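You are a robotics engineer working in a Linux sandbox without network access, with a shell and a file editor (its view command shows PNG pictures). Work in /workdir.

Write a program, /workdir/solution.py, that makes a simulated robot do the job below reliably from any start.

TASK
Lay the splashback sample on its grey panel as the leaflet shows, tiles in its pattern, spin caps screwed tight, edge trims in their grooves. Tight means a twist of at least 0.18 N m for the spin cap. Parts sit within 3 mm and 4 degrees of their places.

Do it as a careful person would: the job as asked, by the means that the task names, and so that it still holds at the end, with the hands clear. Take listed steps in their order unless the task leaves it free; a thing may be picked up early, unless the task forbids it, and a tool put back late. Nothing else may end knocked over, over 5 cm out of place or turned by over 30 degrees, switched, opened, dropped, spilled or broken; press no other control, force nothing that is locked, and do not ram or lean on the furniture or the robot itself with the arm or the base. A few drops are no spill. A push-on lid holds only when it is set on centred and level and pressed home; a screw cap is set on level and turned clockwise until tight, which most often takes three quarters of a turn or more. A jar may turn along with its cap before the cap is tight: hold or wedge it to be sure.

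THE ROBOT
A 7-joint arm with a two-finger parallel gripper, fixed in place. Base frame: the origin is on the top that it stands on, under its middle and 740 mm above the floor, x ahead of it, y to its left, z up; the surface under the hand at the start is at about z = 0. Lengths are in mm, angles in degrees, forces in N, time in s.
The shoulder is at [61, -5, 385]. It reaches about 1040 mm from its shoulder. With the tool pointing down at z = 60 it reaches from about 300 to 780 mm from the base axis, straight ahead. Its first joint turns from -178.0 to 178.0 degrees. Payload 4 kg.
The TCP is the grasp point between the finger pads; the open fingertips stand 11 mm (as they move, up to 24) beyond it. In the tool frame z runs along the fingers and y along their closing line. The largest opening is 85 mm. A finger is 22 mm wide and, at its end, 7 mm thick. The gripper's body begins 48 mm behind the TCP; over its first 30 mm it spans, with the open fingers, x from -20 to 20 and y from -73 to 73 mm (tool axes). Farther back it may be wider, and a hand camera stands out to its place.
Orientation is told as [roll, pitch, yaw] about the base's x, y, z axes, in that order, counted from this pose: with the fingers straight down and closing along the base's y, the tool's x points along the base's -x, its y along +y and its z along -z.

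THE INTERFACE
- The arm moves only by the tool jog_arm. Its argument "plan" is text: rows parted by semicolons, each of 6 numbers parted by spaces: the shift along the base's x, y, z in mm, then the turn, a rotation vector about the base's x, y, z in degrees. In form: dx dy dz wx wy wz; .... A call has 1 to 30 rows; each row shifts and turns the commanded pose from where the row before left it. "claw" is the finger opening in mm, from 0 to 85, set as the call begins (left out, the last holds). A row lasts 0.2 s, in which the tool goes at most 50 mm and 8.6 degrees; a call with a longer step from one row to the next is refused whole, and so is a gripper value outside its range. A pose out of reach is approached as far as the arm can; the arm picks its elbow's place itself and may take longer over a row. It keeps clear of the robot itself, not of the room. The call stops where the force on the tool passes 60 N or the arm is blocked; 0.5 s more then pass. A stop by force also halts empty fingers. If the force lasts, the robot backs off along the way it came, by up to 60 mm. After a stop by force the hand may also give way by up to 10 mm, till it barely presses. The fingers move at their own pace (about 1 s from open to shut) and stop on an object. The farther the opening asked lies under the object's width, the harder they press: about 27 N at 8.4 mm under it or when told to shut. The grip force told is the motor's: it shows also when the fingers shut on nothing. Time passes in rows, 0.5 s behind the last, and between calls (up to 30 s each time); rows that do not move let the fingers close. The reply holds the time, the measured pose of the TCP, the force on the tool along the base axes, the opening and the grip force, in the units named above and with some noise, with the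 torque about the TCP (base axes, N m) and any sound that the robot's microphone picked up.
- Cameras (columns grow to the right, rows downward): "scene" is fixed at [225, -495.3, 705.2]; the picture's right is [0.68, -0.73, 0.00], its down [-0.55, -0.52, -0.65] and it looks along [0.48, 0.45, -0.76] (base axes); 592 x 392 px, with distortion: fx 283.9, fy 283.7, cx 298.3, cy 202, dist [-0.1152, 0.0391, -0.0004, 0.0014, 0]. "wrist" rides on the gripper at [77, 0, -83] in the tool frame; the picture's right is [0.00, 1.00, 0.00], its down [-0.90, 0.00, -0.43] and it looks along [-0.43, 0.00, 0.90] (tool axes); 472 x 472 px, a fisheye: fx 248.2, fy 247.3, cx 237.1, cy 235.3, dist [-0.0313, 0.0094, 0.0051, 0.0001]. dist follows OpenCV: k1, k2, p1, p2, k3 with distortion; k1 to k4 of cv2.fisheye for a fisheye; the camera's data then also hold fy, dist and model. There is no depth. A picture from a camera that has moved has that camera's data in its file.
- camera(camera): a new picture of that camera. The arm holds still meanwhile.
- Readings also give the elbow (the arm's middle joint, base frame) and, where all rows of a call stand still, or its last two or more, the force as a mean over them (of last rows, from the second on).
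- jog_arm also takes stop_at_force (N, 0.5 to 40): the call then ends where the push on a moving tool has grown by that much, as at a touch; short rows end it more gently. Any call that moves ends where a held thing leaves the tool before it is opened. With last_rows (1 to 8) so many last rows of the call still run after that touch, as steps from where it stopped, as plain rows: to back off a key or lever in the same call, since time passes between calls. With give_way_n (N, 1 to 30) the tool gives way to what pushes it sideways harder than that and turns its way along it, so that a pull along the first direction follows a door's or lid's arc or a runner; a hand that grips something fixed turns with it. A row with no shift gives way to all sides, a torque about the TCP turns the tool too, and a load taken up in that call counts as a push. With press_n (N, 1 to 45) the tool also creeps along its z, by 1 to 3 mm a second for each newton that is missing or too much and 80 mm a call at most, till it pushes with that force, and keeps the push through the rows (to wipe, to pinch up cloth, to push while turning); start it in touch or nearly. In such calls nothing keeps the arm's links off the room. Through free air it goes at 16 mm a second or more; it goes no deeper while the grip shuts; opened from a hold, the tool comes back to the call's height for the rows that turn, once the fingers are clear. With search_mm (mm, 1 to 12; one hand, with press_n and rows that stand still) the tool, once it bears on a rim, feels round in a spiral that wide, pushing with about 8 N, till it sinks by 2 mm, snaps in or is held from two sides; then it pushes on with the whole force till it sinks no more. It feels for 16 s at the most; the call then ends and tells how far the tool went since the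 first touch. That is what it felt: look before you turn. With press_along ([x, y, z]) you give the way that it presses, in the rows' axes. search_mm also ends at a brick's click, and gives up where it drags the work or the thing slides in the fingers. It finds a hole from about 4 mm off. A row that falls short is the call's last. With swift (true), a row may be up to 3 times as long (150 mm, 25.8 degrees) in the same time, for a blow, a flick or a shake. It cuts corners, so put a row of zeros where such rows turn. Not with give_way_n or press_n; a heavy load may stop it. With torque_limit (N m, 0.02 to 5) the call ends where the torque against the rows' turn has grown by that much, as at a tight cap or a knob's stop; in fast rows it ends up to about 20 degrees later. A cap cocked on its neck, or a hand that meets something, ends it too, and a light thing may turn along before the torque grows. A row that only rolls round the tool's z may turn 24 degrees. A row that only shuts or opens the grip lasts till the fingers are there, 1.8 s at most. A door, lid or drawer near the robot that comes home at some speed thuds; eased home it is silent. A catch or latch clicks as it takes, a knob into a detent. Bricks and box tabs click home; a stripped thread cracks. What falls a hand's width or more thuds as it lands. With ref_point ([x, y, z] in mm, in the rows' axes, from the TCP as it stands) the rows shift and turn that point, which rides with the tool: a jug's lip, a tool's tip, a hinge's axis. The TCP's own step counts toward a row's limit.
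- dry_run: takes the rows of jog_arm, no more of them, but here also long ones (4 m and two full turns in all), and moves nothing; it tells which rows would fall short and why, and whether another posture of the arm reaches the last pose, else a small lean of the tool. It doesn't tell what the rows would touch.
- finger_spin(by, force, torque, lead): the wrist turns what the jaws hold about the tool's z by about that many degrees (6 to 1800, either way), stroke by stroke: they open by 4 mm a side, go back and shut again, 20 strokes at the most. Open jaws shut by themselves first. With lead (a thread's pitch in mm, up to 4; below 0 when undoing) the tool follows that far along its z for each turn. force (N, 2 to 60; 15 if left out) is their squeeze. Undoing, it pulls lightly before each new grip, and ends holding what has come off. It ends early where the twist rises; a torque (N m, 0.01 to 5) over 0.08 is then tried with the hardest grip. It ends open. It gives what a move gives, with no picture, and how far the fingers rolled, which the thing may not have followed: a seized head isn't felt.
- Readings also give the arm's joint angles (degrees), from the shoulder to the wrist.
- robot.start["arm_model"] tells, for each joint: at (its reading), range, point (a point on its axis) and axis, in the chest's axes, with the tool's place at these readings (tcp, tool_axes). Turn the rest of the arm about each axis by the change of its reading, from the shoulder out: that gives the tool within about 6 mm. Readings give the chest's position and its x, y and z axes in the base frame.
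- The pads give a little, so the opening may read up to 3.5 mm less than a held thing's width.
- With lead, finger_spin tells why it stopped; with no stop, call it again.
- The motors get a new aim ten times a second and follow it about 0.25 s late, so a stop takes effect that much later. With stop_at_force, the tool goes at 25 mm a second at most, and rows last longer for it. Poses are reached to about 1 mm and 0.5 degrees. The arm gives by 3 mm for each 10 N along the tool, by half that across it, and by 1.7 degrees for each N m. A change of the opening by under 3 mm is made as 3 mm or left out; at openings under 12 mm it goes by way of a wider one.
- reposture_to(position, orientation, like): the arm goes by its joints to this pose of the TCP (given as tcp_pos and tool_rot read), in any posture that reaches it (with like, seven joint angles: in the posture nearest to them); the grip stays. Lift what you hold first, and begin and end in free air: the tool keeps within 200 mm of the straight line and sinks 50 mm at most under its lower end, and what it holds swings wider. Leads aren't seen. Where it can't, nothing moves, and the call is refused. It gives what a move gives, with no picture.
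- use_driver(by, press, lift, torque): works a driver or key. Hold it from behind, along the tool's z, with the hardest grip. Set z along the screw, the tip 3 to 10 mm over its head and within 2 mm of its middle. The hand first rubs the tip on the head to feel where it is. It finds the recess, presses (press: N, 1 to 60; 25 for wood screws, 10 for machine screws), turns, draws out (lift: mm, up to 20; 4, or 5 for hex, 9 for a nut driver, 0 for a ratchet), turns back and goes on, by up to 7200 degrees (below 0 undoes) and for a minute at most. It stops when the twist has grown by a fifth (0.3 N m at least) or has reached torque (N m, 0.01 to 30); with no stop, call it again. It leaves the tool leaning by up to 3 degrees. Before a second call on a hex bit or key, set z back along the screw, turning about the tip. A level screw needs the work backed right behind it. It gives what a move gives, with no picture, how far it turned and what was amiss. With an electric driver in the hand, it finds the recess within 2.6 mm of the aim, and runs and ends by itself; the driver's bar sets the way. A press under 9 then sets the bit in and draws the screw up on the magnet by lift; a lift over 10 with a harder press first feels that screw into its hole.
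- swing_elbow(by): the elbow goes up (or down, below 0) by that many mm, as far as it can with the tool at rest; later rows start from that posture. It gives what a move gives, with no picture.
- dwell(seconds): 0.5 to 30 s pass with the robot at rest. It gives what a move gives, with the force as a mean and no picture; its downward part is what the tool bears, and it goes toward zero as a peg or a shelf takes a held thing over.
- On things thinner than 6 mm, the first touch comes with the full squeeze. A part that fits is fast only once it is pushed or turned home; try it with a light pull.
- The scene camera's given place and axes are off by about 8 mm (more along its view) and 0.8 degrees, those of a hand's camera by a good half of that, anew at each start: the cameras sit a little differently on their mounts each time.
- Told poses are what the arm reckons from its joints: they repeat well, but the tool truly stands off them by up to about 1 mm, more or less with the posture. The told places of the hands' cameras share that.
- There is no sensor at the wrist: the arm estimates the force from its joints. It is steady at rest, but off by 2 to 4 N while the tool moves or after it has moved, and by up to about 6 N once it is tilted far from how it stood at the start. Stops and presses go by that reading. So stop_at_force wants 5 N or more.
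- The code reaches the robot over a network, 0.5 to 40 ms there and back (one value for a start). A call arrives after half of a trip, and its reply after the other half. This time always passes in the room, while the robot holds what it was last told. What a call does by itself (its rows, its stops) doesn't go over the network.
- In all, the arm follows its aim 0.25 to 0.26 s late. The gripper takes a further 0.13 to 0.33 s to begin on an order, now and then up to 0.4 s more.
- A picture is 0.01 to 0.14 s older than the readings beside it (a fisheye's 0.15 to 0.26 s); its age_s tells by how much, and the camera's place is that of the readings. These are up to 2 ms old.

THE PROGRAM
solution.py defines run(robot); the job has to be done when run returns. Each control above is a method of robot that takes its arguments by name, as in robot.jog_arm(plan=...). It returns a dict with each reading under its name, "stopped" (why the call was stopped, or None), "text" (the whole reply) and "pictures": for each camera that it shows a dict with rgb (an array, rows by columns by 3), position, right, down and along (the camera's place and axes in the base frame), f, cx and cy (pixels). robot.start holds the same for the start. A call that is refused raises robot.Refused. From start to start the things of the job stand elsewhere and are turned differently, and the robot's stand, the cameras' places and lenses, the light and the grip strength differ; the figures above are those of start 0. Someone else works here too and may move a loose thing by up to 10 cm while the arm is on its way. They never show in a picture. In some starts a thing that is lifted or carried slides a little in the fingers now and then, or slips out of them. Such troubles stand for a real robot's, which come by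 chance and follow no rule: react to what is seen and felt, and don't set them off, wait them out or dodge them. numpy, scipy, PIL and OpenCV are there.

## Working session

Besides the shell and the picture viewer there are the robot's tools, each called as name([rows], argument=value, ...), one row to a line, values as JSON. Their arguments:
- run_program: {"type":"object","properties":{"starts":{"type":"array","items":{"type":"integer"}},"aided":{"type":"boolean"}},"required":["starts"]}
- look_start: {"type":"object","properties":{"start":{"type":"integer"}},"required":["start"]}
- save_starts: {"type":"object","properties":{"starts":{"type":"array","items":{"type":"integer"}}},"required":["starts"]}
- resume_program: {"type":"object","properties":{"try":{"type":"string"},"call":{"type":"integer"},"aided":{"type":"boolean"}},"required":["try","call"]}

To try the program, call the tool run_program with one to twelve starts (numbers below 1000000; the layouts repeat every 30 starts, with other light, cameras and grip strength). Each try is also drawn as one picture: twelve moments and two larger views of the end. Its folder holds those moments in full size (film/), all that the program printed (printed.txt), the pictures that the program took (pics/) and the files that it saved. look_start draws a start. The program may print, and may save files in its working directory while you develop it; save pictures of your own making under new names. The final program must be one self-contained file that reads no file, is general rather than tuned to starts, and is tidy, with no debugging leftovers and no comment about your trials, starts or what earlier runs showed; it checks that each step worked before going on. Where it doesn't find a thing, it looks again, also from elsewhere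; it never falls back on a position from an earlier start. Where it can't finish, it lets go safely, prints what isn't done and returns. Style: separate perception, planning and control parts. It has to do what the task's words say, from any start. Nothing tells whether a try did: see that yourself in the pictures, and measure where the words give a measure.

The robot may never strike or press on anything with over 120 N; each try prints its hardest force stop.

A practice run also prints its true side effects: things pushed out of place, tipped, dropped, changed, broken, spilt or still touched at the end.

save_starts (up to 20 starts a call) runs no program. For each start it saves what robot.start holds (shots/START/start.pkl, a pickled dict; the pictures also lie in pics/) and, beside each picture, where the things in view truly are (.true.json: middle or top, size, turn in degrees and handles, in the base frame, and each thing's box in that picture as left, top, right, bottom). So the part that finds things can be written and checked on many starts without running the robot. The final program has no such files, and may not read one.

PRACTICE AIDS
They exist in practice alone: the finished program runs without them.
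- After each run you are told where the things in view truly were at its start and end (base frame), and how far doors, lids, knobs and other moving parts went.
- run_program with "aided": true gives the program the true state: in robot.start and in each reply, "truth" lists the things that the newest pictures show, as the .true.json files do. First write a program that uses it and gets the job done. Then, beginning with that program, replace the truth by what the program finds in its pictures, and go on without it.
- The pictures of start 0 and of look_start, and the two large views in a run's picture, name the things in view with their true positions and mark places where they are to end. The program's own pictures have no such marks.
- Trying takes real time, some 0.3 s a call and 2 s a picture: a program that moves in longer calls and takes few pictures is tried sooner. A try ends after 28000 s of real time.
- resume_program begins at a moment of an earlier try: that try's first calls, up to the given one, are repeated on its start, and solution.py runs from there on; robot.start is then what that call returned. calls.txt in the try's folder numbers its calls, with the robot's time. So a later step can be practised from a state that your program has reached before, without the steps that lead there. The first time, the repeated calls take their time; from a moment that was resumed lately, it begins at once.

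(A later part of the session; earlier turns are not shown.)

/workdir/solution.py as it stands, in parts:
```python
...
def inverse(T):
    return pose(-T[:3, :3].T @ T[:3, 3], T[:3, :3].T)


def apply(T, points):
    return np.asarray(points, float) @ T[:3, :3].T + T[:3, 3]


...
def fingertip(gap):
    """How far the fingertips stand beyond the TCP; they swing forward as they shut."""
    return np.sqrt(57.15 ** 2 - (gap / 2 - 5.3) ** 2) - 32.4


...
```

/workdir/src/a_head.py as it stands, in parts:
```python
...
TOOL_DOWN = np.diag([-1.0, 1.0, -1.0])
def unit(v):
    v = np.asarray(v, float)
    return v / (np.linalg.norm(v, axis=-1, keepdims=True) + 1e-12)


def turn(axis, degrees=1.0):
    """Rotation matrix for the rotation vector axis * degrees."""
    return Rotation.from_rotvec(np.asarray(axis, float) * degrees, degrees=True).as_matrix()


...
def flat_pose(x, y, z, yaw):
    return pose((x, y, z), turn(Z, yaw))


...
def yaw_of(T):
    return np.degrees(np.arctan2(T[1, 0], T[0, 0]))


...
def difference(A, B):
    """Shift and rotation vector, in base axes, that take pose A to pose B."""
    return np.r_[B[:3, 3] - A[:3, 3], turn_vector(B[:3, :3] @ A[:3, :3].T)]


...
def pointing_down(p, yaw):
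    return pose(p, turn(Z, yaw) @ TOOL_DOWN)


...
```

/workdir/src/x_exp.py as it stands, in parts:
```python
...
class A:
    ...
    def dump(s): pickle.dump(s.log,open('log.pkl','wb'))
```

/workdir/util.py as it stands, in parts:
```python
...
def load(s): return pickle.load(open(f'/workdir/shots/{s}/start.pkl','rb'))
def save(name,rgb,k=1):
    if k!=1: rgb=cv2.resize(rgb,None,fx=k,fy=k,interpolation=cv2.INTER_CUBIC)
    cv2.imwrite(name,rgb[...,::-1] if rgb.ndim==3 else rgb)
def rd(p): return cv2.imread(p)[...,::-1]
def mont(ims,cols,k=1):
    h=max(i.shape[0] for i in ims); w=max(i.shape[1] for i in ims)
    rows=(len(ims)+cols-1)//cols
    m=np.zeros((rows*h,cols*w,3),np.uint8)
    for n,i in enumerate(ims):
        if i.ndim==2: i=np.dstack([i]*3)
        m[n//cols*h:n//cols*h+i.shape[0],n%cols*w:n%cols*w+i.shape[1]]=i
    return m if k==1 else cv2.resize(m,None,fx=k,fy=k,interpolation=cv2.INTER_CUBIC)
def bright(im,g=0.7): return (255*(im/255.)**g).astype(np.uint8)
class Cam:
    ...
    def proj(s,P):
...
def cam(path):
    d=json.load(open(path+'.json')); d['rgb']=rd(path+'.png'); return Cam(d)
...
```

run_program(starts=[5], aided=true)

```text
start 5: the program ran to its end; ended at 123 s after 75 calls; force stops 0; side effects: none; picture: runs/007_start5/film.png
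truly, at the start (base frame, mm): cement backer panel middle [368.0, 175.0, 12.0], turned -89.0 degrees; green splashback tile middle [110.0, 576.0, 5.0], turned -59.0 degrees; cream splashback tile middle [271.0, 497.0, 14.0], turned 1.0 degrees; blue splashback tile middle [272.0, 414.0, 14.0], turned 1.0 degrees; cream splashback tile middle [384.0, 498.0, 14.0], turned 1.0 degrees; blue splashback tile middle [385.0, 415.0, 14.0], turned 1.0 degrees; green splashback tile middle [316.0, 591.0, 14.0], turned -78.0 degrees; blue splashback tile middle [498.0, 417.0, 14.0], turned 1.0 degrees; green splashback tile middle [496.0, 583.0, 14.0], turned 1.0 degrees; cream splashback tile middle [497.0, 500.0, 14.0], turned 1.0 degrees; spacer post middle [191.0, 35.0, 22.0], turned -104.0 degrees; spacer post middle [404.0, -219.0, 31.0], turned -149.0 degrees; spacer post middle [353.0, -128.0, 31.0], turned -145.0 degrees; spacer post middle [364.0, -61.0, 31.0], turned -140.0 degrees; short edge trim middle [539.0, -150.0, 12.0], turned 89.0 degrees; short edge trim middle [411.0, -175.0, 23.0], turned 1.0 degrees
truly, at the end (base frame, mm): cement backer panel middle [368.0, 175.0, 12.0], turned -89.0 degrees; green splashback tile middle [110.0, 576.0, 5.0], turned -59.0 degrees; cream splashback tile middle [271.0, 497.0, 14.0], turned 1.0 degrees; blue splashback tile middle [272.0, 414.0, 14.0], turned 1.0 degrees; cream splashback tile middle [384.0, 498.0, 14.0], turned 1.0 degrees; blue splashback tile middle [385.0, 415.0, 14.0], turned 1.0 degrees; green splashback tile middle [316.0, 591.0, 14.0], turned -78.0 degrees; blue splashback tile middle [498.0, 417.0, 14.0], turned 1.0 degrees; green splashback tile middle [496.0, 583.0, 14.0], turned 1.0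 degrees; cream splashback tile middle [497.0, 500.0, 14.0], turned 1.0 degrees; spacer post middle [191.0, 35.0, 22.0], turned -104.0 degrees; spacer post middle [404.0, -219.0, 31.0], turned -149.0 degrees; spacer post middle [353.0, -128.0, 31.0], turned -145.0 degrees; spacer post middle [364.0, -61.0, 31.0], turned -140.0 degrees; short edge trim middle [539.0, -150.0, 12.0], turned 89.0 degrees; short edge trim middle [411.0, -175.0, 23.0], turned 1.0 degrees
 along as the tool got
21.24729722921743
102.9 [368.7, 175.5, 45.2] [0.0, 0.0, -179.2] F [1.8, -0.7, 1.3] gap 50.0 0.1 q [ 22  49 -10 124  43  10 -71] None
104.0 [368.7, 175.6, 45.1] [0.0, 0.0, -179.2] F [1.5, -0.8, 3.8] gap 50.0 0.5 q [ 22  49 -10 124  43  10 -71] None
105.2 [368.7, 175.6, 45.1] [0.0, 0.0, -179.2] F [2.6, -0.6, 6.0] gap 50.0 0.9 q [ 23  49  -9 124  43  10 -71] None
106.3 [368.7, 175.6, 45.1] [0.0, 0.0, -179.2] F [2.7, -0.5, 5.7] gap 50.0 0.4 q [ 23  49  -9 124  43  10 -71] None
107.4 [368.6, 175.6, 45.1] [0.0, 0.0, -179.2] F [3.0, -0.6, 3.8] gap 50.0 0.5 q [ 23  49  -9 124  43  10 -71] None
108.5 [367.7, 174.5, 102.8] [0.0, 0.0, -179.2] F [-0.5, -0.3, 0.3] gap 50.0 0.1 q [ 15  41 -20 124  38  21 -66] None
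109.8 [367.9, 174.6, 102.8] [0.0, 0.0, -179.2] F [-0.5, -0.3, 0.2] gap 84.8 0.1 q [ 15  41 -20 124  38  21 -66] None
110.8 [367.9, 174.7, 53.6] [0.0, 0.0, -178.7] F [0.1, 0.5, 1.8] gap 84.8 0.1 q [ 22  48 -11 124  42  12 -69] None
116.0 [367.6, 174.8, 35.0] [0.0, 0.0, -178.8] F [-0.2, 0.8, 2.3] gap 85.2 0.7 q [ 24  50  -7 124  43   8 -70] stopped in row 23: the force on the tool changed by as much as was asked; the commanded pose now lies on the row's line, as far along as the tool got
10.985279761688759
117.0 [367.7, 174.8, 35.1] [0.0, 0.0, -178.8] F [-0.5, 0.9, 2.1] gap 85.2 0.4 q [ 24  50  -7 124  43   8 -70] None
118.1 [367.7, 174.9, 35.0] [0.0, 0.0, -178.8] F [-0.6, 0.6, 4.3] gap 85.2 0.5 q [ 24  50  -7 124  43   8 -70] None
119.2 [367.7, 175.0, 34.9] [0.0, 0.0, -178.8] F [-0.9, 0.5, 6.6] gap 85.2 1.6 q [ 24  50  -7 124  42   8 -70] None
120.4 [367.7, 175.0, 34.9] [0.0, 0.0, -178.8] F [-0.8, 0.4, 6.6] gap 85.2 1.7 q [ 24  50  -7 124  42   8 -70] None
121.5 [367.7, 175.0, 34.9] [0.0, 0.0, -178.8] F [-0.3, 0.9, 4.5] gap 85.2 1.1 q [ 24  50  -7 124  42   8 -70] None
122.6 [367.8, 174.6, 102.8] [0.0, 0.1, -178.8] F [0.7, -0.9, -0.7] gap 84.8 0.0 q [ 16  41 -19 124  37  20 -64] None
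t: 116.0
tcp_pos: [367.6, 174.8, 35.0]
tool_rot: [0.0, 0.0, -178.8]
force: [-0.2, 0.8, 2.3]
torque: [-0.2, 0.06, 0.22]
finger_gap: 85.2
grip_force: 0.7
joint angles: [24.2, 50.2, -7.2, 124.0, 42.6, 8.2, -69.8]
elbow: [356.0, 127.0, 655.0]
joints allow a turn about the tool's z of: [220.0, -280.0]
chest position: [-0.1, 0.1, 384.7]
chest axes: [[1.0, 0.0, 0.0], [0.0, 1.0, 0.0], [0.0, 0.0, 1.0]]
stopped in row 23: the force on the tool changed by as much as was asked; the commanded pose now lies on the row's line, as far along as the tool got
72.58867835998535
```

```bash
cd /workdir; cut -c1-150 $(ls -d runs/*_start5 | tail -1)/printed.txt | grep -v '^chest\|^elbow\|^torque'
```

```text
1.5 [498.6, 214.6, 380.8] [0.0, 0.0, 0.0] F [1.0, -1.0, -1.0] gap 85.2 0.1 q [  6  29 -32  77  16  78 141] None
rep [ 302.5 -140.   370. ] [  0.   0. 150.] [ 57.  21. 111. 116. -20.  73.  32.] 1.39
8.5 [302.5, -139.8, 369.6] [0.2, 0.2, 150.1] F [2.1, -0.6, 0.9] gap 85.2 0.1 q [ 57  20 111 116 -20  72  32] None
9.5 [302.6, -139.8, 369.7] [0.2, 0.2, 150.1] F [2.3, -0.6, 0.9] gap 85.2 0.1 q [ 57  20 111 116 -20  72  32] None
rep [330.5  72.5 370. ] [   0.    0. -165.] [ 80.  49. 123. 116. -39.  95.  66.] 1.14
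11.9 [330.4, 72.8, 369.9] [0.0, 0.1, -165.0] F [0.5, -1.7, 0.6] gap 85.2 0.1 q [ 82  47 122 116 -38  93  64] None
13.0 [330.5, 72.3, 369.9] [-0.1, 0.2, -165.1] F [0.4, -1.6, 0.7] gap 85.2 0.1 q [ 82  47 122 116 -38  93  64] None
rep [200.  242.5 370. ] [   0.    0. -120.] [141. -11.  73. 116.  11.  67. -13.] 1.66
19.1 [200.2, 242.8, 370.2] [0.2, 0.0, -119.8] F [2.7, -1.0, 0.7] gap 85.2 0.0 q [135  -8  69 116   8  67  -9] None
20.2 [200.3, 242.6, 370.1] [0.1, 0.0, -119.9] F [2.8, -0.8, 0.7] gap 85.2 0.0 q [135  -8  69 116   8  67  -9] None
t: 19.1
tcp_pos: [200.2, 242.8, 370.2]
tool_rot: [0.2, 0.0, -119.8]
force: [2.7, -1.0, 0.7]
finger_gap: 85.2
grip_force: 0.0
joint angles: [134.9, -7.7, 69.1, 116.1, 8.0, 66.9, -9.0]
rep [368. 175. 224.] [   0.    0. -179.] [ 57.  24.  36. 120. -21.  42.  -7.] 0.7
24.5 [367.9, 174.8, 224.0] [0.2, -0.2, -179.1] F [0.3, 0.1, 1.2] gap 85.2 0.0 q [ 56  24  35 120 -20  42  -8] None
rep [368. 175. 124.] [   0.    0. -179.] [ 48.  37.  25. 125. -37.  25.   8.] 0.39
26.1 [367.8, 174.4, 123.7] [-0.2, 0.0, -179.1] F [-0.3, 0.4, 0.5] gap 85.2 0.1 q [ 46  37  24 125 -36  25   7] None
27.1 [368.1, 174.8, 124.2] [-0.2, 0.0, -179.0] F [0.0, 0.7, 0.5] gap 85.2 0.0 q [ 46  37  24 125 -35  25   7] None
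rep [368. 175. 124.] [  0.   0. -89.] [ 48.  37.  25. 125. -37.  25.  98.] 0.43
32.3 [367.7, 175.3, 123.9] [0.0, 0.0, -88.8] F [0.8, -1.0, 1.6] gap 85.2 0.1 q [ 45  37  22 125 -33  24  94] None
33.4 [367.7, 175.3, 123.9] [0.0, 0.0, -88.9] F [0.8, -1.0, 1.7] gap 85.2 0.0 q [ 45  37  22 125 -33  24  94] None
rep [368. 175. 124.] [ 0.  0. 91.] [ 48.  37.  25. 125. -37.  25. -82.] 0.74
43.0 [367.9, 174.8, 124.0] [-0.1, -0.1, 91.1] F [-0.2, -1.6, -0.5] gap 85.2 0.0 q [ 48  37  26 125 -38  26 -81] None
44.0 [368.0, 174.9, 124.1] [-0.1, -0.1, 91.1] F [0.0, -1.5, -0.4] gap 85.2 0.1 q [ 48  37  26 125 -38  26 -81] None
rep [368. 175. 124.] [  0.   0. -29.] [ 12.  38. -24. 123.  37.  25.  86.] 1.22
53.2 [368.1, 174.9, 123.9] [-0.2, 0.0, -29.2] F [-0.9, -1.3, -0.3] gap 85.2 0.0 q [ 11  39 -25 123  38  26  84] None
54.2 [368.0, 174.9, 123.9] [-0.2, 0.0, -29.2] F [-0.8, -1.2, -0.4] gap 85.2 0.0 q [ 11  39 -25 123  38  26  84] None
rep [368. 175. 124.] [ 0.  0. 31.] [ 12.  38. -24. 123.  37.  25. 146.] 0.44
58.0 [367.9, 174.6, 124.0] [0.1, 0.0, 31.2] F [1.9, -0.5, 0.3] gap 85.2 0.0 q [ 10  39 -26 123  39  26 144] None
59.0 [367.9, 174.6, 124.0] [0.1, 0.0, 31.1] F [1.9, -0.5, 0.4] gap 85.2 0.0 q [ 10  39 -26 123  39  26 144] None
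rep [368. 175. 104.] [   0.    0. -179.] [ 13.  41. -23. 124.  42.  23. -69.] 1.02
70.4 [368.1, 175.3, 104.0] [-0.2, 0.1, -178.7] F [0.4, -1.1, 0.7] gap 85.2 0.0 q [ 15  41 -20 124  38  21 -66] None
0.1 71.2 [368.0, 175.3, 103.9] [-0.2, 0.0, -178.7] F [0.3, -1.1, 0.6] gap 85.2 0.0 q [ 15  41 -20 124  39  21 -66] None
0.2 71.9 [368.0, 175.3, 103.9] [-0.2, 0.0, -178.7] F [0.3, -1.0, 0.6] gap 85.2 0.0 q [ 15  41 -20 124  39  21 -66] None
0.3 72.6 [368.0, 175.3, 103.9] [-0.2, 0.0, -178.7] F [0.5, -1.0, 0.6] gap 85.2 0.2 q [ 15  41 -20 124  39  21 -66] None
0.5 73.4 [369.0, 175.5, 103.7] [-0.2, 0.0, -178.7] F [0.7, -1.4, 0.6] gap 85.2 0.0 q [ 14  41 -20 124  38  21 -66] None
1 74.1 [370.0, 174.7, 103.7] [-0.2, 0.0, -178.7] F [0.1, -0.3, -0.4] gap 85.2 0.1 q [ 14  41 -21 124  38  22 -65] None
-0.1 74.8 [369.9, 174.8, 103.6] [-0.2, 0.0, -178.7] F [0.1, -0.3, -0.5] gap 85.2 0.0 q [ 14  41 -20 124  38  22 -65] None
-0.2 75.6 [369.9, 174.8, 103.7] [-0.2, 0.0, -178.7] F [0.0, -0.3, -0.5] gap 85.2 0.0 q [ 14  41 -20 124  38  22 -65] None
-0.3 76.3 [369.9, 174.8, 103.7] [-0.2, 0.0, -178.7] F [0.0, -0.2, -0.5] gap 85.2 0.0 q [ 14  41 -20 124  38  22 -65] None
-0.5 77.0 [369.0, 174.4, 103.8] [-0.2, 0.1, -178.7] F [1.1, 0.1, -0.7] gap 85.2 0.1 q [ 14  41 -20 124  38  21 -65] None
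-1 77.8 [367.9, 175.3, 103.8] [-0.1, 0.1, -178.7] F [0.2, -0.4, -0.1] gap 85.2 0.1 q [ 15  41 -20 124  38  21 -66] None
78.5 [368.1, 174.4, 104.2] [-0.2, 0.0, -179.3] F [-0.5, -0.4, -0.8] gap 85.2 0.0 q [ 14  41 -21 124  40  22 -67] None
79.2 [367.8, 175.7, 104.0] [0.4, 0.1, -179.2] F [1.8, -0.5, 1.7] gap 85.2 0.1 q [ 15  41 -21 124  40  22 -68] None
80.0 [368.1, 174.6, 104.2] [-0.1, -0.4, -178.7] F [1.0, 0.1, -0.2] gap 85.2 0.0 q [ 13  41 -22 123  40  23 -66] None
81.3 [368.1, 174.6, 104.1] [-0.1, -0.4, -178.7] F [0.9, 0.1, -0.3] gap 60.4 0.0 q [ 13  41 -22 123  40  23 -66] None
82.7 [368.1, 174.6, 104.1] [-0.1, -0.4, -178.7] F [1.0, 0.1, -0.2] gap 40.4 0.1 q [ 13  41 -22 123  40  23 -66] None
83.9 [368.1, 174.6, 104.0] [-0.1, -0.4, -178.7] F [0.9, 0.0, -0.2] gap 20.4 0.1 q [ 13  41 -22 123  40  23 -66] None
85.2 [368.1, 174.6, 104.0] [0.0, -0.4, -178.7] F [0.9, 0.1, -0.3] gap 0.0 24.4 q [ 13  41 -22 123  40  22 -66] None
86.6 [368.0, 174.6, 103.9] [0.0, -0.4, -178.7] F [0.9, 0.0, -0.2] gap 10.0 0.1 q [ 13  41 -22 123  40  22 -66] None
87.5 [368.0, 174.2, 54.1] [-0.2, 0.2, -179.2] F [0.6, -0.5, 2.7] gap 10.0 0.1 q [ 21  47 -11 124  44  12 -72] None
89.9 [368.4, 175.4, 48.4] [-0.2, 0.2, -179.2] F [1.0, 0.7, 2.3] gap 10.0 0.0 q [ 22  48 -10 124  44  10 -72] stopped in row 9: the force on the tool c
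24.74921259300079
90.9 [368.6, 175.4, 48.5] [-0.2, 0.2, -179.2] F [1.3, 0.7, 1.8] gap 10.0 0.1 q [ 22  48 -10 124  45  10 -72] None
92.0 [368.6, 175.5, 48.4] [-0.2, 0.2, -179.2] F [1.0, 0.5, 4.6] gap 10.0 0.1 q [ 22  48 -10 124  44  11 -72] None
93.2 [368.6, 175.5, 48.4] [-0.1, 0.2, -179.2] F [0.8, 0.4, 7.3] gap 10.0 0.2 q [ 22  48 -10 124  44  11 -72] None
94.3 [368.6, 175.5, 48.4] [-0.1, 0.2, -179.2] F [0.8, 0.4, 7.2] gap 10.0 0.1 q [ 22  48 -10 124  44  11 -72] None
95.5 [368.6, 175.5, 48.4] [-0.2, 0.2, -179.2] F [1.1, 0.5, 4.8] gap 10.0 0.3 q [ 22  48 -10 124  44  11 -72] None
96.5 [367.5, 174.3, 103.3] [0.0, 0.0, -178.7] F [-0.1, 0.0, 0.6] gap 10.0 0.0 q [ 14  41 -20 124  39  21 -66] None
98.0 [367.4, 174.3, 103.2] [0.0, -0.1, -178.7] F [-0.2, 0.1, 1.0] gap 50.0 0.1 q [ 14  41 -21 124  39  21 -66] None
99.0 [368.0, 174.9, 54.0] [0.0, -0.1, -179.3] F [0.1, -0.3, 0.6] gap 50.0 0.1 q [ 21  48 -11 124  43  12 -70] None
101.9 [368.6, 175.6, 45.2] [0.0, 0.0, -179.2] F [1.8, -0.5, 1.6] gap 50.0 0.1 q [ 22  49 -10 124  43  10 -71] stopped in row 12: the force on the tool
21.24729722921743
102.9 [368.7, 175.5, 45.2] [0.0, 0.0, -179.2] F [1.8, -0.7, 1.3] gap 50.0 0.1 q [ 22  49 -10 124  43  10 -71] None
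104.0 [368.7, 175.6, 45.1] [0.0, 0.0, -179.2] F [1.5, -0.8, 3.8] gap 50.0 0.5 q [ 22  49 -10 124  43  10 -71] None
105.2 [368.7, 175.6, 45.1] [0.0, 0.0, -179.2] F [2.6, -0.6, 6.0] gap 50.0 0.9 q [ 23  49  -9 124  43  10 -71] None
106.3 [368.7, 175.6, 45.1] [0.0, 0.0, -179.2] F [2.7, -0.5, 5.7] gap 50.0 0.4 q [ 23  49  -9 124  43  10 -71] None
107.4 [368.6, 175.6, 45.1] [0.0, 0.0, -179.2] F [3.0, -0.6, 3.8] gap 50.0 0.5 q [ 23  49  -9 124  43  10 -71] None
108.5 [367.7, 174.5, 102.8] [0.0, 0.0, -179.2] F [-0.5, -0.3, 0.3] gap 50.0 0.1 q [ 15  41 -20 124  38  21 -66] None
109.8 [367.9, 174.6, 102.8] [0.0, 0.0, -179.2] F [-0.5, -0.3, 0.2] gap 84.8 0.1 q [ 15  41 -20 124  38  21 -66] None
110.8 [367.9, 174.7, 53.6] [0.0, 0.0, -178.7] F [0.1, 0.5, 1.8] gap 84.8 0.1 q [ 22  48 -11 124  42  12 -69] None
116.0 [367.6, 174.8, 35.0] [0.0, 0.0, -178.8] F [-0.2, 0.8, 2.3] gap 85.2 0.7 q [ 24  50  -7 124  43   8 -70] stopped in row 23: the force on the tool
10.985279761688759
117.0 [367.7, 174.8, 35.1] [0.0, 0.0, -178.8] F [-0.5, 0.9, 2.1] gap 85.2 0.4 q [ 24  50  -7 124  43   8 -70] None
118.1 [367.7, 174.9, 35.0] [0.0, 0.0, -178.8] F [-0.6, 0.6, 4.3] gap 85.2 0.5 q [ 24  50  -7 124  43   8 -70] None
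119.2 [367.7, 175.0, 34.9] [0.0, 0.0, -178.8] F [-0.9, 0.5, 6.6] gap 85.2 1.6 q [ 24  50  -7 124  42   8 -70] None
120.4 [367.7, 175.0, 34.9] [0.0, 0.0, -178.8] F [-0.8, 0.4, 6.6] gap 85.2 1.7 q [ 24  50  -7 124  42   8 -70] None
121.5 [367.7, 175.0, 34.9] [0.0, 0.0, -178.8] F [-0.3, 0.9, 4.5] gap 85.2 1.1 q [ 24  50  -7 124  42   8 -70] None
122.6 [367.8, 174.6, 102.8] [0.0, 0.1, -178.8] F [0.7, -0.9, -0.7] gap 84.8 0.0 q [ 16  41 -19 124  37  20 -64] None
t: 116.0
tcp_pos: [367.6, 174.8, 35.0]
tool_rot: [0.0, 0.0, -178.8]
force: [-0.2, 0.8, 2.3]
finger_gap: 85.2
grip_force: 0.7
joint angles: [24.2, 50.2, -7.2, 124.0, 42.6, 8.2, -69.8]
joints allow a turn about the tool's z of: [220.0, -280.0]
stopped in row 23: the force on the tool changed by as much as was asked; the commanded pose now lies on the row's line, as far along as the tool got
72.58867835998535
```

```bash
cd /workdir
cat > src/c_cam.py <<'E'

# ====================================================================== perception

class View:
    """A picture of the hand's fisheye camera. `mount` is the camera's error on its bracket."""

    def __init__(self, picture, tool, gap, mount=np.eye(4)):
        u, _, v = np.linalg.svd(np.array([picture["right"], picture["down"], picture["along"]], float).T)
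        self.told, self.tool, self.gap, self.mount = pose(picture["position"], u @ v), tool, gap, mount
        self.focal = np.array([picture["f"], picture["fy"]])
        self.centre = np.array([picture["cx"], picture["cy"]])
        self.lens = np.r_[np.array(picture["dist"], float)[::-1], 1.0]
        self.rgb = np.asarray(picture["rgb"], np.float32)
        self.tone = np.log(cv2.GaussianBlur(self.rgb, (0, 0), 0.6) + 12)
        self.clear = self._clear_pixels()

    @property
    def pose(self):
        return self.told @ self.mount

    def pixels(self, local):
        """Pixels of points given in the camera's frame."""
        r = np.hypot(local[..., 0], local[..., 1]) + 1e-9
        angle = np.minimum(np.arctan2(r, local[..., 2]), 1.5)
        return local[..., :2] * (angle * np.polyval(self.lens, angle ** 2) / r)[..., None] * self.focal + self.centre

    def project(self, points):
        return self.pixels(apply(inverse(self.pose), points))

    def rays(self, pixels):
        m = (np.asarray(pixels, float) - self.centre) / self.focal
        angle = bent = np.linalg.norm(m, axis=-1) + 1e-9
        for _ in range(6):
            angle = bent / np.polyval(self.lens, angle ** 2)
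        return np.concatenate([m * (np.sin(angle) / bent)[..., None], np.cos(angle)[..., None]], -1) @ self.pose[:3, :3].T

    def _clear_pixels(self):
        """1 where the picture shows the room, 0 on the hand itself and outside the lens's circle."""
        clear = np.zeros(self.rgb.shape[:2], np.uint8)
        cv2.circle(clear, tuple(int(c) for c in self.centre), 254, 1, -1)
        to_camera = inverse(self.pose) @ self.tool
        for box in hand_boxes(self.gap)[:-3]:
            outline = self.pixels(apply(to_camera, box.outline(4.0)))
            cv2.fillConvexPoly(clear, cv2.convexHull(np.round(outline).astype(np.int32)), 0)
        return cv2.erode(clear, np.ones((5, 5), np.uint8), borderValue=0).astype(np.float32)


def sample(image, pixels):
    """The image's values at the pixels (any shape ending in 2); 0 outside."""
    flat = np.asarray(pixels, np.float32).reshape(-1, 2)
    spare = -len(flat) % 512
    grid = np.r_[flat, np.zeros((spare, 2), np.float32)].reshape(-1, 512, 2)
    values = cv2.remap(image, grid, None, cv2.INTER_LINEAR).reshape(len(flat) + spare, -1)[:len(flat)]
    return values.reshape(pixels.shape[:-1] + image.shape[2:])

E
python3 -c "
from util import *
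L=pickle.load(open('runs/007_start5/log.pkl','rb'))
ims=[bright(l['pic']['rgb']) for l in (L[1],L[3],L[7],L[8],L[10],L[11])]
save('v/a.png',mont(ims,3))
"
```

```text
(no output)
```

View /workdir/v/a.png

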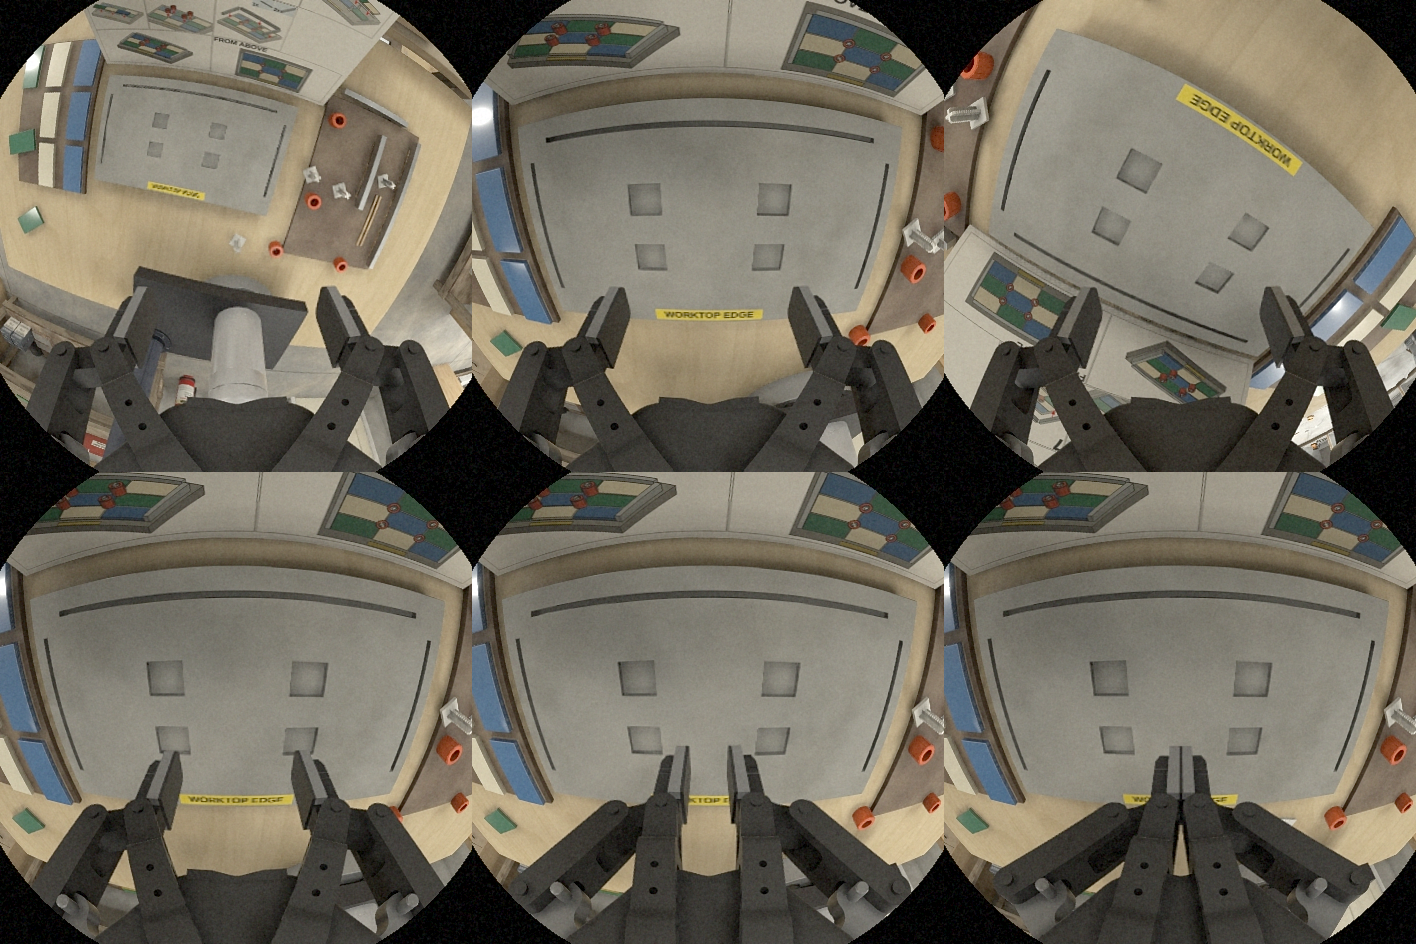

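```bash
cd /workdir; cat > src/b_shapes.py <<'E'

class Box:
    """A box: its pose and half its size."""
    CORNERS = np.array(list(itertools.product((-1, 1), repeat=3)), float)

    def __init__(self, T, half):
        self.T, self.half = T, np.array(half, float)

    @staticmethod
    def span(x, y, z):
        ends = np.array([x, y, z], float)
        return Box(pose(ends.mean(1)), np.abs(ends[:, 1] - ends[:, 0]) / 2)

    @staticmethod
    def bar(a, b, width, thickness):
        """A bar between two points (y, z) of the plane x = 0."""
        d = np.subtract(b, a)
        R = turn(X, -np.degrees(np.arctan2(d[0], d[1])))
        return Box(pose(np.r_[0, np.add(a, b) / 2], R), (width / 2, thickness / 2, np.hypot(*d) / 2 + thickness / 2))

    def moved(self, T):
        return Box(T @ self.T, self.half)

    def corners(self):
        return apply(self.T, self.CORNERS * self.half)

    def _grid(self, step, bounds):
        ticks = [np.linspace(-1, 1, int(np.ceil(2 * h / step)) + 1) for h in self.half]
        grid = np.stack(np.meshgrid(*ticks), -1).reshape(-1, 3)
        return apply(self.T, grid[np.sum(np.abs(grid) > 0.999, 1) >= bounds] * self.half)

    def outline(self, step):
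        return self._grid(step, 2)

    def surface(self, step):
        return self._grid(step, 1)

    def distance(self, points):
        """Signed distance of the points from the box."""
        d = np.abs((points - self.T[:3, 3]) @ self.T[:3, :3]) - self.half
        return np.linalg.norm(np.maximum(d, 0), axis=-1) + np.minimum(d.max(-1), 0)

    def hides(self, points, eye):
        """Whether the box lies between the eye and each point."""
        local, eye = apply(inverse(self.T), points), apply(inverse(self.T), eye)
        half, ray = self.half - 0.15, eye - local + 1e-9
        a, b = (-half - local) / ray, (half - local) / ray
        return np.maximum(np.minimum(a, b).max(1), 0) < np.minimum(np.maximum(a, b).min(1), 1)


def hand_boxes(gap):
    """The hand in the tool frame: pads, finger links, body, then the three things fixed to the wrist."""
    tip, y = fingertip(gap), gap / 2
    knuckle = np.array([y + 7.4, tip - 50])
    crank = np.array([65.0 + 3 * (85 - gap) / 85, -92 + 0.27 * (85 - gap)])
    boxes = []
    for s in (1, -1):
        mirror = np.array([s, 1])
        boxes += [Box.span((-11, 11), (s * y, s * (y + 7.3)), (tip - 38, tip)),
                  Box.span((-8, 8), (s * (y + 7), s * (y + 13.5)), (tip - 45, tip - 9)),
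                  Box.bar(mirror * knuckle, mirror * (knuckle + [18, -7]), 30, 15),
                  Box.bar(mirror * knuckle, mirror * [12.7, -83], 39, 13),
                  Box.bar(mirror * (knuckle + [18, -7]), mirror * crank, 36, 14)]
    return boxes + [Box.span((-24, 24), (-43, 43), (-100, -70)), Box.span((-39, 39), (-45, 45), (-175, -84)),
                    Box.span((38, 104), (-24, 24), (-122, -72)), Box.span((-70, -38), (-30, 30), (-145, -82)),
                    Box.span((38, 92), (-48, 48), (-185, -135))]


class Shape:
    """A rigid thing: boxes for its bulk, and points on the edges that a camera can see.

    Each edge point has a direction along the edge, the normals of its two faces, and a
    direction in which the picture gets brighter (zero if that is not known).
    """

    def __init__(self, name, boxes, step=2.0):
        self.name, self.boxes, self.step = name, boxes, step
        self.hiders = boxes
        self.edges = np.zeros((0, 5, 3))
        self.rounded = np.zeros(0, bool)

    def line(self, a, b, face=Z, other=Z, brighter=(0, 0, 0), rounded=False):
        a, b = np.array(a, float), np.array(b, float)
        count = max(1, int(round(np.linalg.norm(b - a) / self.step)))
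        points = a + np.outer((np.arange(count) + 0.5) / count, b - a)
        rest = np.tile([unit(b - a), face, other, brighter], (count, 1, 1))
        self.edges = np.r_[self.edges, np.concatenate([points[:, None], rest], 1)]
        self.rounded = np.r_[self.rounded, np.full(count, rounded)]

    def rectangle(self, x, y, z, outside=0):
        """The outline of a flat mark; `outside` is 1 if its surroundings are brighter."""
        for s, u, v in zip((-1, 1), x, y):
            self.line((u, y[0], z), (u, y[1], z), brighter=outside * s * X)
            self.line((x[0], v, z), (x[1], v, z), brighter=outside * s * Y)

    def box_edges(self, box, keep=lambda middle: True):
        for axis, s, t in itertools.product(range(3), (-1, 1), (-1, 1)):
            along, u, v = np.roll(np.eye(3), -axis, 0)
            middle, reach = box.T[:3, 3] + (s * u + t * v) * box.half, along * box.half
            if keep(middle):
                self.line(middle - reach, middle + reach, s * u, t * v)

    def visible(self, eye):
        """The edge points that show from the eye, which is given in the thing's frame."""
        sight = unit(eye - self.edges[:, 0])
        a, b = np.sum(sight * self.edges[:, 2], 1), np.sum(sight * self.edges[:, 3], 1)
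        edges = self.edges[np.where(self.rounded, a * b < 0, np.maximum(a, b) > 0.12)]
        for box in self.hiders:
            edges = edges[~box.hides(edges[:, 0], eye)]
        return edges


# The panel's frame lies in its top face: x along it, y from the worktop edge to the leaflet.
PANEL_TOP, TRAY_TOP, POCKET, POCKET_DEPTH = 24.0, 9.0, 27.2, 4.0
PITCH = np.array([104.0, 54.0])
POCKETS = [PITCH * (i, j) / 2 for j in (1, -1) for i in (-1, 1)]
GROOVE_X, GROOVE_Y, GROOVE_WIDTH = 161.0, 86.0, 4.6


def panel_shape():
    shape = Shape("panel", [Box.span((-175, 175), (-105, 105), (-PANEL_TOP, 0))], 3.0)
    ends = np.array([-0.5, 0.5])
    for x, y in POCKETS:
        shape.rectangle(x + POCKET * ends, y + POCKET * ends, 0, 1)
    for x in (-GROOVE_X, GROOVE_X):
        shape.rectangle(x + GROOVE_WIDTH * ends, (-68, 68), 0, 1)
    shape.rectangle((-141, 141), GROOVE_Y + GROOVE_WIDTH * ends, 0, 1)
    shape.rectangle((-55, 55), (-102.5, -88), 0)
    return shape


PANEL = panel_shape()

E
cat > src/d_fit.py <<'E'

class Matches:
    """For one picture: where the edges of a shape were found, near where they were expected."""

    def __init__(self, view, shape, relative, reach, hiders=()):
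        eye = inverse(relative)[:3, 3]
        edges = shape.visible(eye)
        for box in hiders:
            edges = edges[~box.hides(edges[:, 0], eye)]
        at, ahead, aside = (view.pixels(apply(relative, edges[:, 0] + 0.2 * d)) for d in (0, edges[:, 1], edges[:, 4]))
        normal = unit(ahead - at) @ [[0, 1], [-1, 0]]
        offsets = np.arange(-reach - 1, reach + 1.01, 0.5)
        keep = sample(view.clear, at[:, None] + normal[:, None] * np.array([-1.5, 1.5])[:, None]).min(1, initial=1) > 0.99 \
            if len(edges) else np.zeros(0, bool)
        self.view, self.points, self.normal, at = view, edges[keep, 0], normal[keep], at[keep]
        self.weight = self.found = self.strength = np.zeros(len(at))
        if not len(at):
            return
        along = self.normal @ [[0, 1], [-1, 0]]
        line = at[:, None] + self.normal[:, None] * offsets[:, None]
        profile = sum(sample(view.tone, line + k * along[:, None]) for k in (-1, 0, 1)) / 3
        slope = profile[:, 2:] - profile[:, :-2]
        grey = slope.mean(2)
        contrast = np.sqrt(grey ** 2 + 3 * np.sum((slope - grey[..., None]) ** 2, 2))
        sign = np.sign(np.round(np.sum((aside[keep] - at) * self.normal, 1), 6))
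        contrast *= grey * sign[:, None] >= 0
        left, mid, right = contrast[:, :-2], contrast[:, 1:-1], contrast[:, 2:]
        nearness = np.exp(-(offsets[2:-2] / reach) ** 2)
        merit = np.sqrt(mid) * nearness * ((mid >= left) & (mid >= right) & (mid > 0.018))
        pick = np.arange(len(at)), merit.argmax(1)
        a, b, c = left[pick], mid[pick], right[pick]
        self.found = np.sum(at * self.normal, 1) + offsets[2:-2][pick[1]] + 0.25 * (a - c) / (a - 2 * b + c - 1e-9)
        self.strength = b * (merit[pick] > 0)
        self.weight = np.minimum(self.strength / 0.08, 1)

    def errors(self, relative):
        """How far, in pixels, each edge point lies off its match for this pose in the camera's frame."""
        return np.sum(self.view.pixels(apply(relative, self.points)) * self.normal, 1) - self.found


def adjust(shape, views, relatives, stiffness, reaches, hiders=()):
    """Find the numbers x for which the shape, at the camera-frame poses relatives(x), lies on its edges.

    `stiffness` holds each number near 0. Returns x, and the share of the edges that was found.
    """
    x, steps = np.zeros(len(stiffness)), np.eye(len(stiffness)) * 0.05
    for reach in reaches:
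        matches = [Matches(view, shape, T, reach, hiders) for view, T in zip(views, relatives(x))]
        weight = np.concatenate([m.weight for m in matches])
        if np.count_nonzero(weight) < 8:
            return x, 0.0

        def errors(x):
            return np.concatenate([m.errors(T) for m, T in zip(matches, relatives(x))])

        error = errors(x)
        J = np.stack([errors(x + step) - error for step in steps], 1) / 0.05
        for _ in range(4):
            w = weight / (1 + (error / (0.15 + 0.15 * reach)) ** 2)
            step = -np.linalg.solve(J.T @ (J * w[:, None]) + np.diag(np.add(stiffness, 0.05)), J.T @ (w * error) + stiffness * x)
            x, error = x + step, error + J @ step
    return x, float(np.mean(weight * np.exp(-(error / 0.8) ** 2)))


def nudged(T, x):
    """The pose shifted by x[:3] and turned about its own origin by x[3:], in base axes."""
    return pose(T[:3, 3] + x[:3], turn(x[3:6]) @ T[:3, :3])


ANY_WAY, SLIDING = np.eye(6), np.eye(6)[[0, 1, 5]]


def fit(shape, T, views, free=ANY_WAY, reaches=(5, 3, 2, 1.5), stiffness=0.02, hiders=()):
    """The pose near T that matches the pictures best, moved only along the rows of `free`, and its score."""
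    cameras = [inverse(view.pose) for view in views]
    local = [box.moved(inverse(T)) for box in hiders]

    def relatives(x):
        moved = nudged(T, x @ free)
        return [camera @ moved for camera in cameras]

    x, score = adjust(shape, views, relatives, stiffness * np.ones(len(free)), reaches, local)
    return nudged(T, x @ free), score


def calibrate(views, panel):
    """The camera's error on its bracket and the panel's pose, from pictures of the bare panel."""
    mount = views[0].mount

    def relatives(x):
        return [inverse(view.told @ nudged(mount, x)) @ nudged(panel, x[6:] @ SLIDING) for view in views]

    x, score = adjust(PANEL, views, relatives, np.full(9, 0.01), (6, 4, 3, 2, 1.5))
    return nudged(mount, x), nudged(panel, x[6:] @ SLIDING), score

E
cat > dev.py <<'E'
import glob,pickle,json,time,sys
from util import rd,save,mont,bright,grid,cam,Cam,load
exec(''.join(open(f).read() for f in sorted(glob.glob('/workdir/src/[a-w]_*.py'))))
np.set_printoptions(precision=2,suppress=True,linewidth=170)
def toolT(s): return pose(s['tcp_pos'],Rotation.from_euler('xyz',s['tool_rot'],degrees=True).as_matrix()@TOOL_DOWN)
def mkview(l,mount=np.eye(4)): return View(l['pic'],toolT(l['state']),l['state']['finger_gap'],mount)
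NOM=pose([77.2,0,-83.1],np.array([[0,1,0],[-0.9027,0,-0.4303],[-0.4303,0,0.9027]]).T)
def fview(path,gap=85,mount=np.eye(4)):
    d=json.load(open(path+'.json')); d['rgb']=rd(path+'.png'); v=View(d,np.eye(4),gap); return View(d,v.told@inverse(NOM),gap,mount)
def draw(view,items,k=3,crop=None,g=0.7,pad=25):
    im=cv2.resize(bright(view.rgb.astype(np.uint8),g),None,fx=k,fy=k,interpolation=cv2.INTER_CUBIC); allp=[]
    for shape,T in items:
        e=shape.visible(inverse(T)[:3,:3]@view.pose[:3,3]+inverse(T)[:3,3]); p=view.project(apply(T,e[:,0])); allp.append(p)
        for u in (p+0.5)*k-0.5:
            if 0<=u[0]<im.shape[1]-1 and 0<=u[1]<im.shape[0]-1: im[int(round(u[1])),int(round(u[0]))]=(0,255,0) if k<5 else (0,255,0); cv2.circle(im,(int(round(u[0])),int(round(u[1]))),1 if k>4 else 0,(0,255,0),-1)
    if crop:
        c=(np.mean([allp[0].min(0),allp[0].max(0)],0)*k).astype(int) if len(allp[0]) else np.array([236*k]*2); h=crop*k//2
        im=cv2.copyMakeBorder(im,h,h,h,h,0); c=np.clip(c,0,472*k-1); im=im[c[1]:c[1]+2*h,c[0]:c[0]+2*h]
    return im
def ortho(view,T,x,y,res):
    a,b=np.meshgrid(np.arange(x[0],x[1],res),np.arange(y[1],y[0],-res))
    return np.clip(cv2.remap(view.rgb,view.project(apply(T,np.stack([a,b,0*a],-1))).astype(np.float32),None,cv2.INTER_CUBIC),0,255).astype(np.uint8)
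E
cat > t1.py <<'E'
from dev import *
L=pickle.load(open('runs/007_start5/log.pkl','rb'))
V=[mkview(l) for l in L]
P=flat_pose(368,175,24,-89)
t=time.time();m,P2,sc=calibrate(V[:9],P);print(time.time()-t,difference(np.eye(4),m),P2[:3,3],yaw_of(P2),sc)
for v in V: v.mount=m
for v in V:
    T,s=fit(PANEL,P2,[v],reaches=(3,2,1.5),free=SLIDING); T6,s6=fit(PANEL,P2,[v],reaches=(3,2,1.5)); print(difference(P2,T)[[0,1,5]],round(s,2),difference(P2,T6),round(s6,2))
# residual per model line
res={}
for v in V[3:]:
    T,s=fit(PANEL,P2,[v],reaches=(3,2,1.5)); rel=inverse(v.pose)@T
    M=Matches(v,PANEL,rel,4); e=M.errors(rel)
    for ax in (0,1):
        d=(M.errors(rel@pose(np.eye(3)[ax]*0.1))-e)/0.1
        for p,ee,dd,w in zip(M.points,e,d,M.weight):
            if w>0.3 and abs(dd)>0.3: res.setdefault((ax,round(p[ax],2)),[]).append(-ee/dd)
for k in sorted(res):
    if len(res[k])>12 and (PANEL.edges[np.abs(PANEL.edges[:,0,k[0]]-k[1])<0.01][:,1,k[0]]==0).any(): print(k,len(res[k]),round(k[1]+np.median(res[k]),2))
ims=[]
for l in (L[3],L[9],L[11]):
    v=mkview(l,m); im=bright(v.rgb.astype(np.uint8),0.6); im[v.clear==0]=im[v.clear==0]//2+np.array([100,0,0],np.uint8); ims.append(im)
for n,yaw,p in ((13,-45.2,[400,-330,329.7]),(15,10.4,[400.4,-329.7,329.5])):
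    C=cam(f'runs/005_start0/pics/{n:03d}_scene'); im=cv2.resize(bright(C.rgb,0.55),None,fx=2.5,fy=2.5); T=pointing_down(p,yaw)
    for b in hand_boxes(85):
        for u in C.proj(apply(T,b.outline(3)))*2.5: im[int(u[1]),int(u[0])]=(255,255,0)
    ims.append(im[250:722,470:942])
save('v/a.png',mont(ims,3))
E
python3 t1.py
```

```text
0.12189221382141113 [ 0.26 -4.73 -4.8  -0.    0.09  0.19] [367.46 174.8   24.  ] -89.23672077190302 0.8042675062915577
[ 0.76  1.02 -0.27] 0.73 [ 0.5  -1.91  3.79 -1.02 -0.05 -0.25] 0.78
[-0.25  1.11 -0.02] 0.86 [-0.1   1.19 -1.48  0.06  0.54 -0.02] 0.9
[ 1.27 -0.28  0.24] 0.88 [ 1.31 -0.36 -0.74 -0.19 -0.49  0.2 ] 0.88
[-0.19 -0.04  0.  ] 0.87 [-0.19  0.11 -0.07 -0.1   0.05  0.01] 0.88
[ 0.06 -0.13  0.02] 0.89 [ 0.14 -0.16  0.04  0.03  0.15  0.03] 0.89
[ 0.1  -0.02 -0.02] 0.88 [ 0.27 -0.   -0.22 -0.03  0.21 -0.02] 0.9
[-0.06  0.23  0.05] 0.88 [-0.02  0.17  0.06  0.05  0.18  0.1 ] 0.88
[-0.11 -0.12  0.03] 0.85 [ 0.   -0.25 -0.35  0.05  0.11  0.03] 0.89
[ 0.08 -0.09  0.01] 0.86 [ 0.11  0.11  0.13 -0.12  0.13  0.02] 0.88
[ 0.07 -0.11  0.01] 0.87 [ 0.1   0.12  0.08 -0.13  0.14  0.01] 0.89
[ 0.11 -0.08  0.01] 0.87 [ 0.12  0.13  0.1  -0.13  0.07  0.02] 0.89
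[ 0.14 -0.05  0.01] 0.87 [ 0.14  0.2   0.02 -0.14  0.01  0.02] 0.88
(0, np.float64(-163.3)) 383 -163.31
(0, np.float64(-158.7)) 382 -158.83
(0, np.float64(-141.0)) 18 -140.82
(0, np.float64(-65.6)) 157 -65.45
(0, np.float64(-55.0)) 21 -55.37
(0, np.float64(-38.4)) 150 -38.22
(0, np.float64(38.4)) 150 38.35
(0, np.float64(55.0)) 25 55.28
(0, np.float64(65.6)) 155 65.39
(0, np.float64(141.0)) 18 141.12
(0, np.float64(158.7)) 382 158.93
(0, np.float64(163.3)) 382 163.23
(1, np.float64(-102.5)) 252 -102.52
(1, np.float64(-88.0)) 247 -88.07
(1, np.float64(-68.0)) 36 -69.38
(1, np.float64(-40.6)) 127 -40.28
(1, np.float64(-13.4)) 162 -12.99
(1, np.float64(13.4)) 162 13.43
(1, np.float64(40.6)) 162 40.58
(1, np.float64(68.0)) 32 67.77
(1, np.float64(83.7)) 793 83.68
(1, np.float64(88.3)) 781 88.3
```

View /workdir/v/a.png

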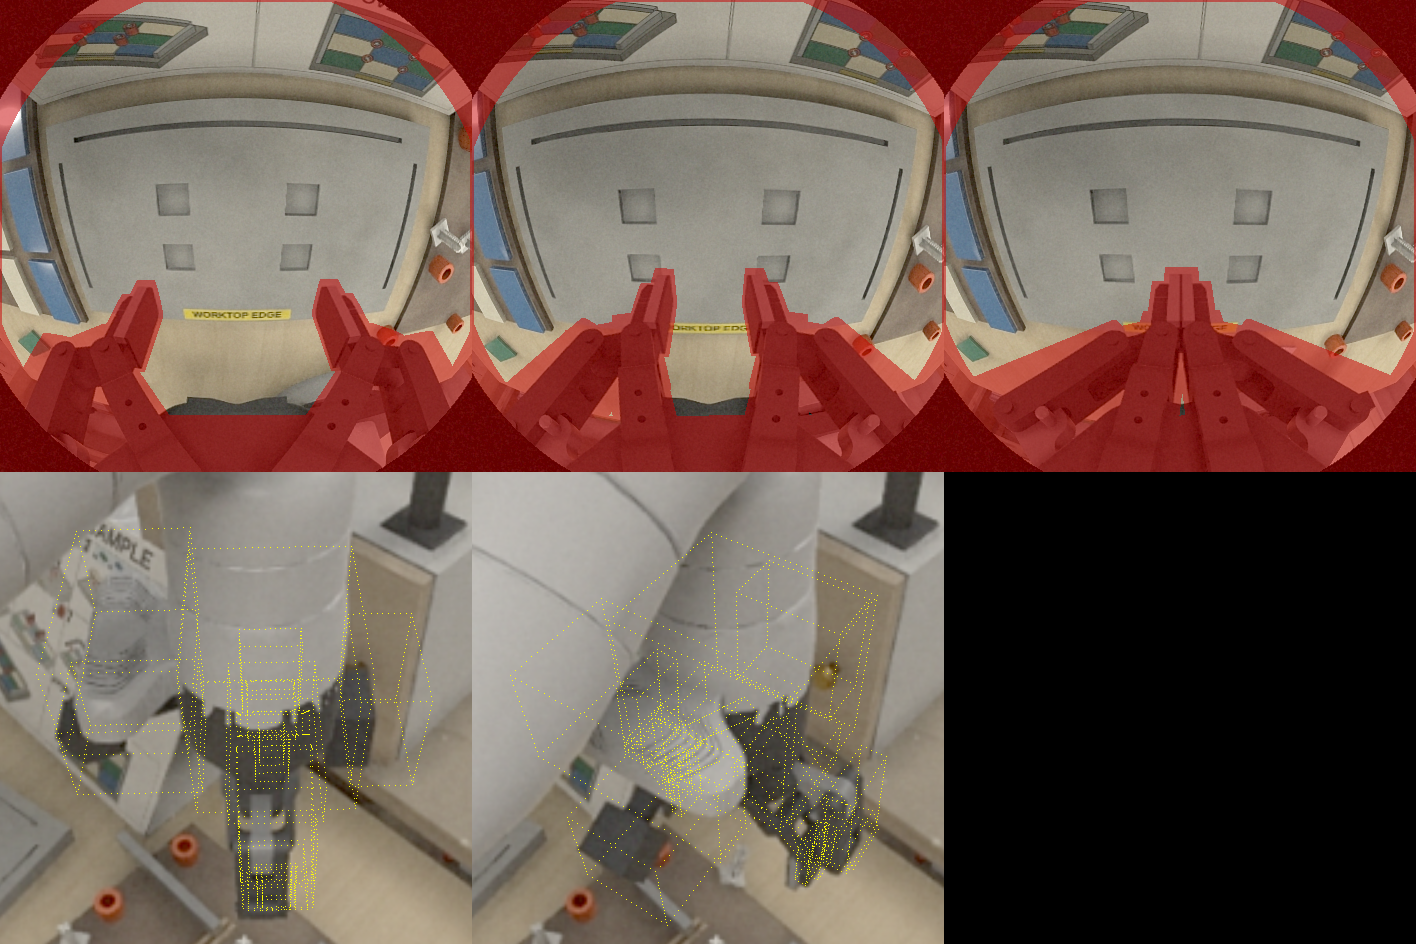

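```bash
cd /workdir; sed -i 's/Box.span((-70, -38), (-30, 30), (-145, -82))/Box.span((-60, -38), (-30, 30), (-140, -82))/; s/Box.span((-24, 24), (-43, 43), (-100, -70))/Box.span((-30, 30), (-43, 43), (-100, -68))/; s/POCKET, POCKET_DEPTH = 24.0, 9.0, 27.2/POCKET, POCKET_DEPTH = 24.0, 9.0, 27.0/; s/161.0, 86.0, 4.6/161.0, 86.0, 4.5/' src/b_shapes.py
cat > t1.py <<'E'
from dev import *
V=[fview(f'runs/004_start0/pics/{n:03d}_wrist') for n in (0,2,4,6,9,11,14,16,18,25,29)]+[fview(f'runs/005_start0/pics/{n:03d}_wrist') for n in (31,34,37)]
P=flat_pose(261,118,24,-80)
m,P2,sc=calibrate(V,P);print(difference(np.eye(4),m),P2[:3,3],yaw_of(P2),sc)
pickle.dump(m,open('m0.pkl','wb'))
for v in V: v.mount=m
ims=[]
Lf=pose([449,112,0],turn(Z,-90)@turn(X,60))
for v in (V[0],V[1],V[3]):
    ims.append(grid(bright(ortho(v,Lf,(-230,230),(-20,320),2/3),0.7),-230,320,2/3,20,1,-1))
ims.append(grid(bright(ortho(V[4],Lf,(0,230),(-20,150),1/3),0.7),0,150,1/3,10,1,-1))
save('v/a.png',mont(ims,2))
E
python3 t1.py
```

```text
[ 3.58 -1.5  -0.14  0.01  0.04  0.11] [260.95 117.56  24.  ] -80.43263996156053 0.6677462849400159
```

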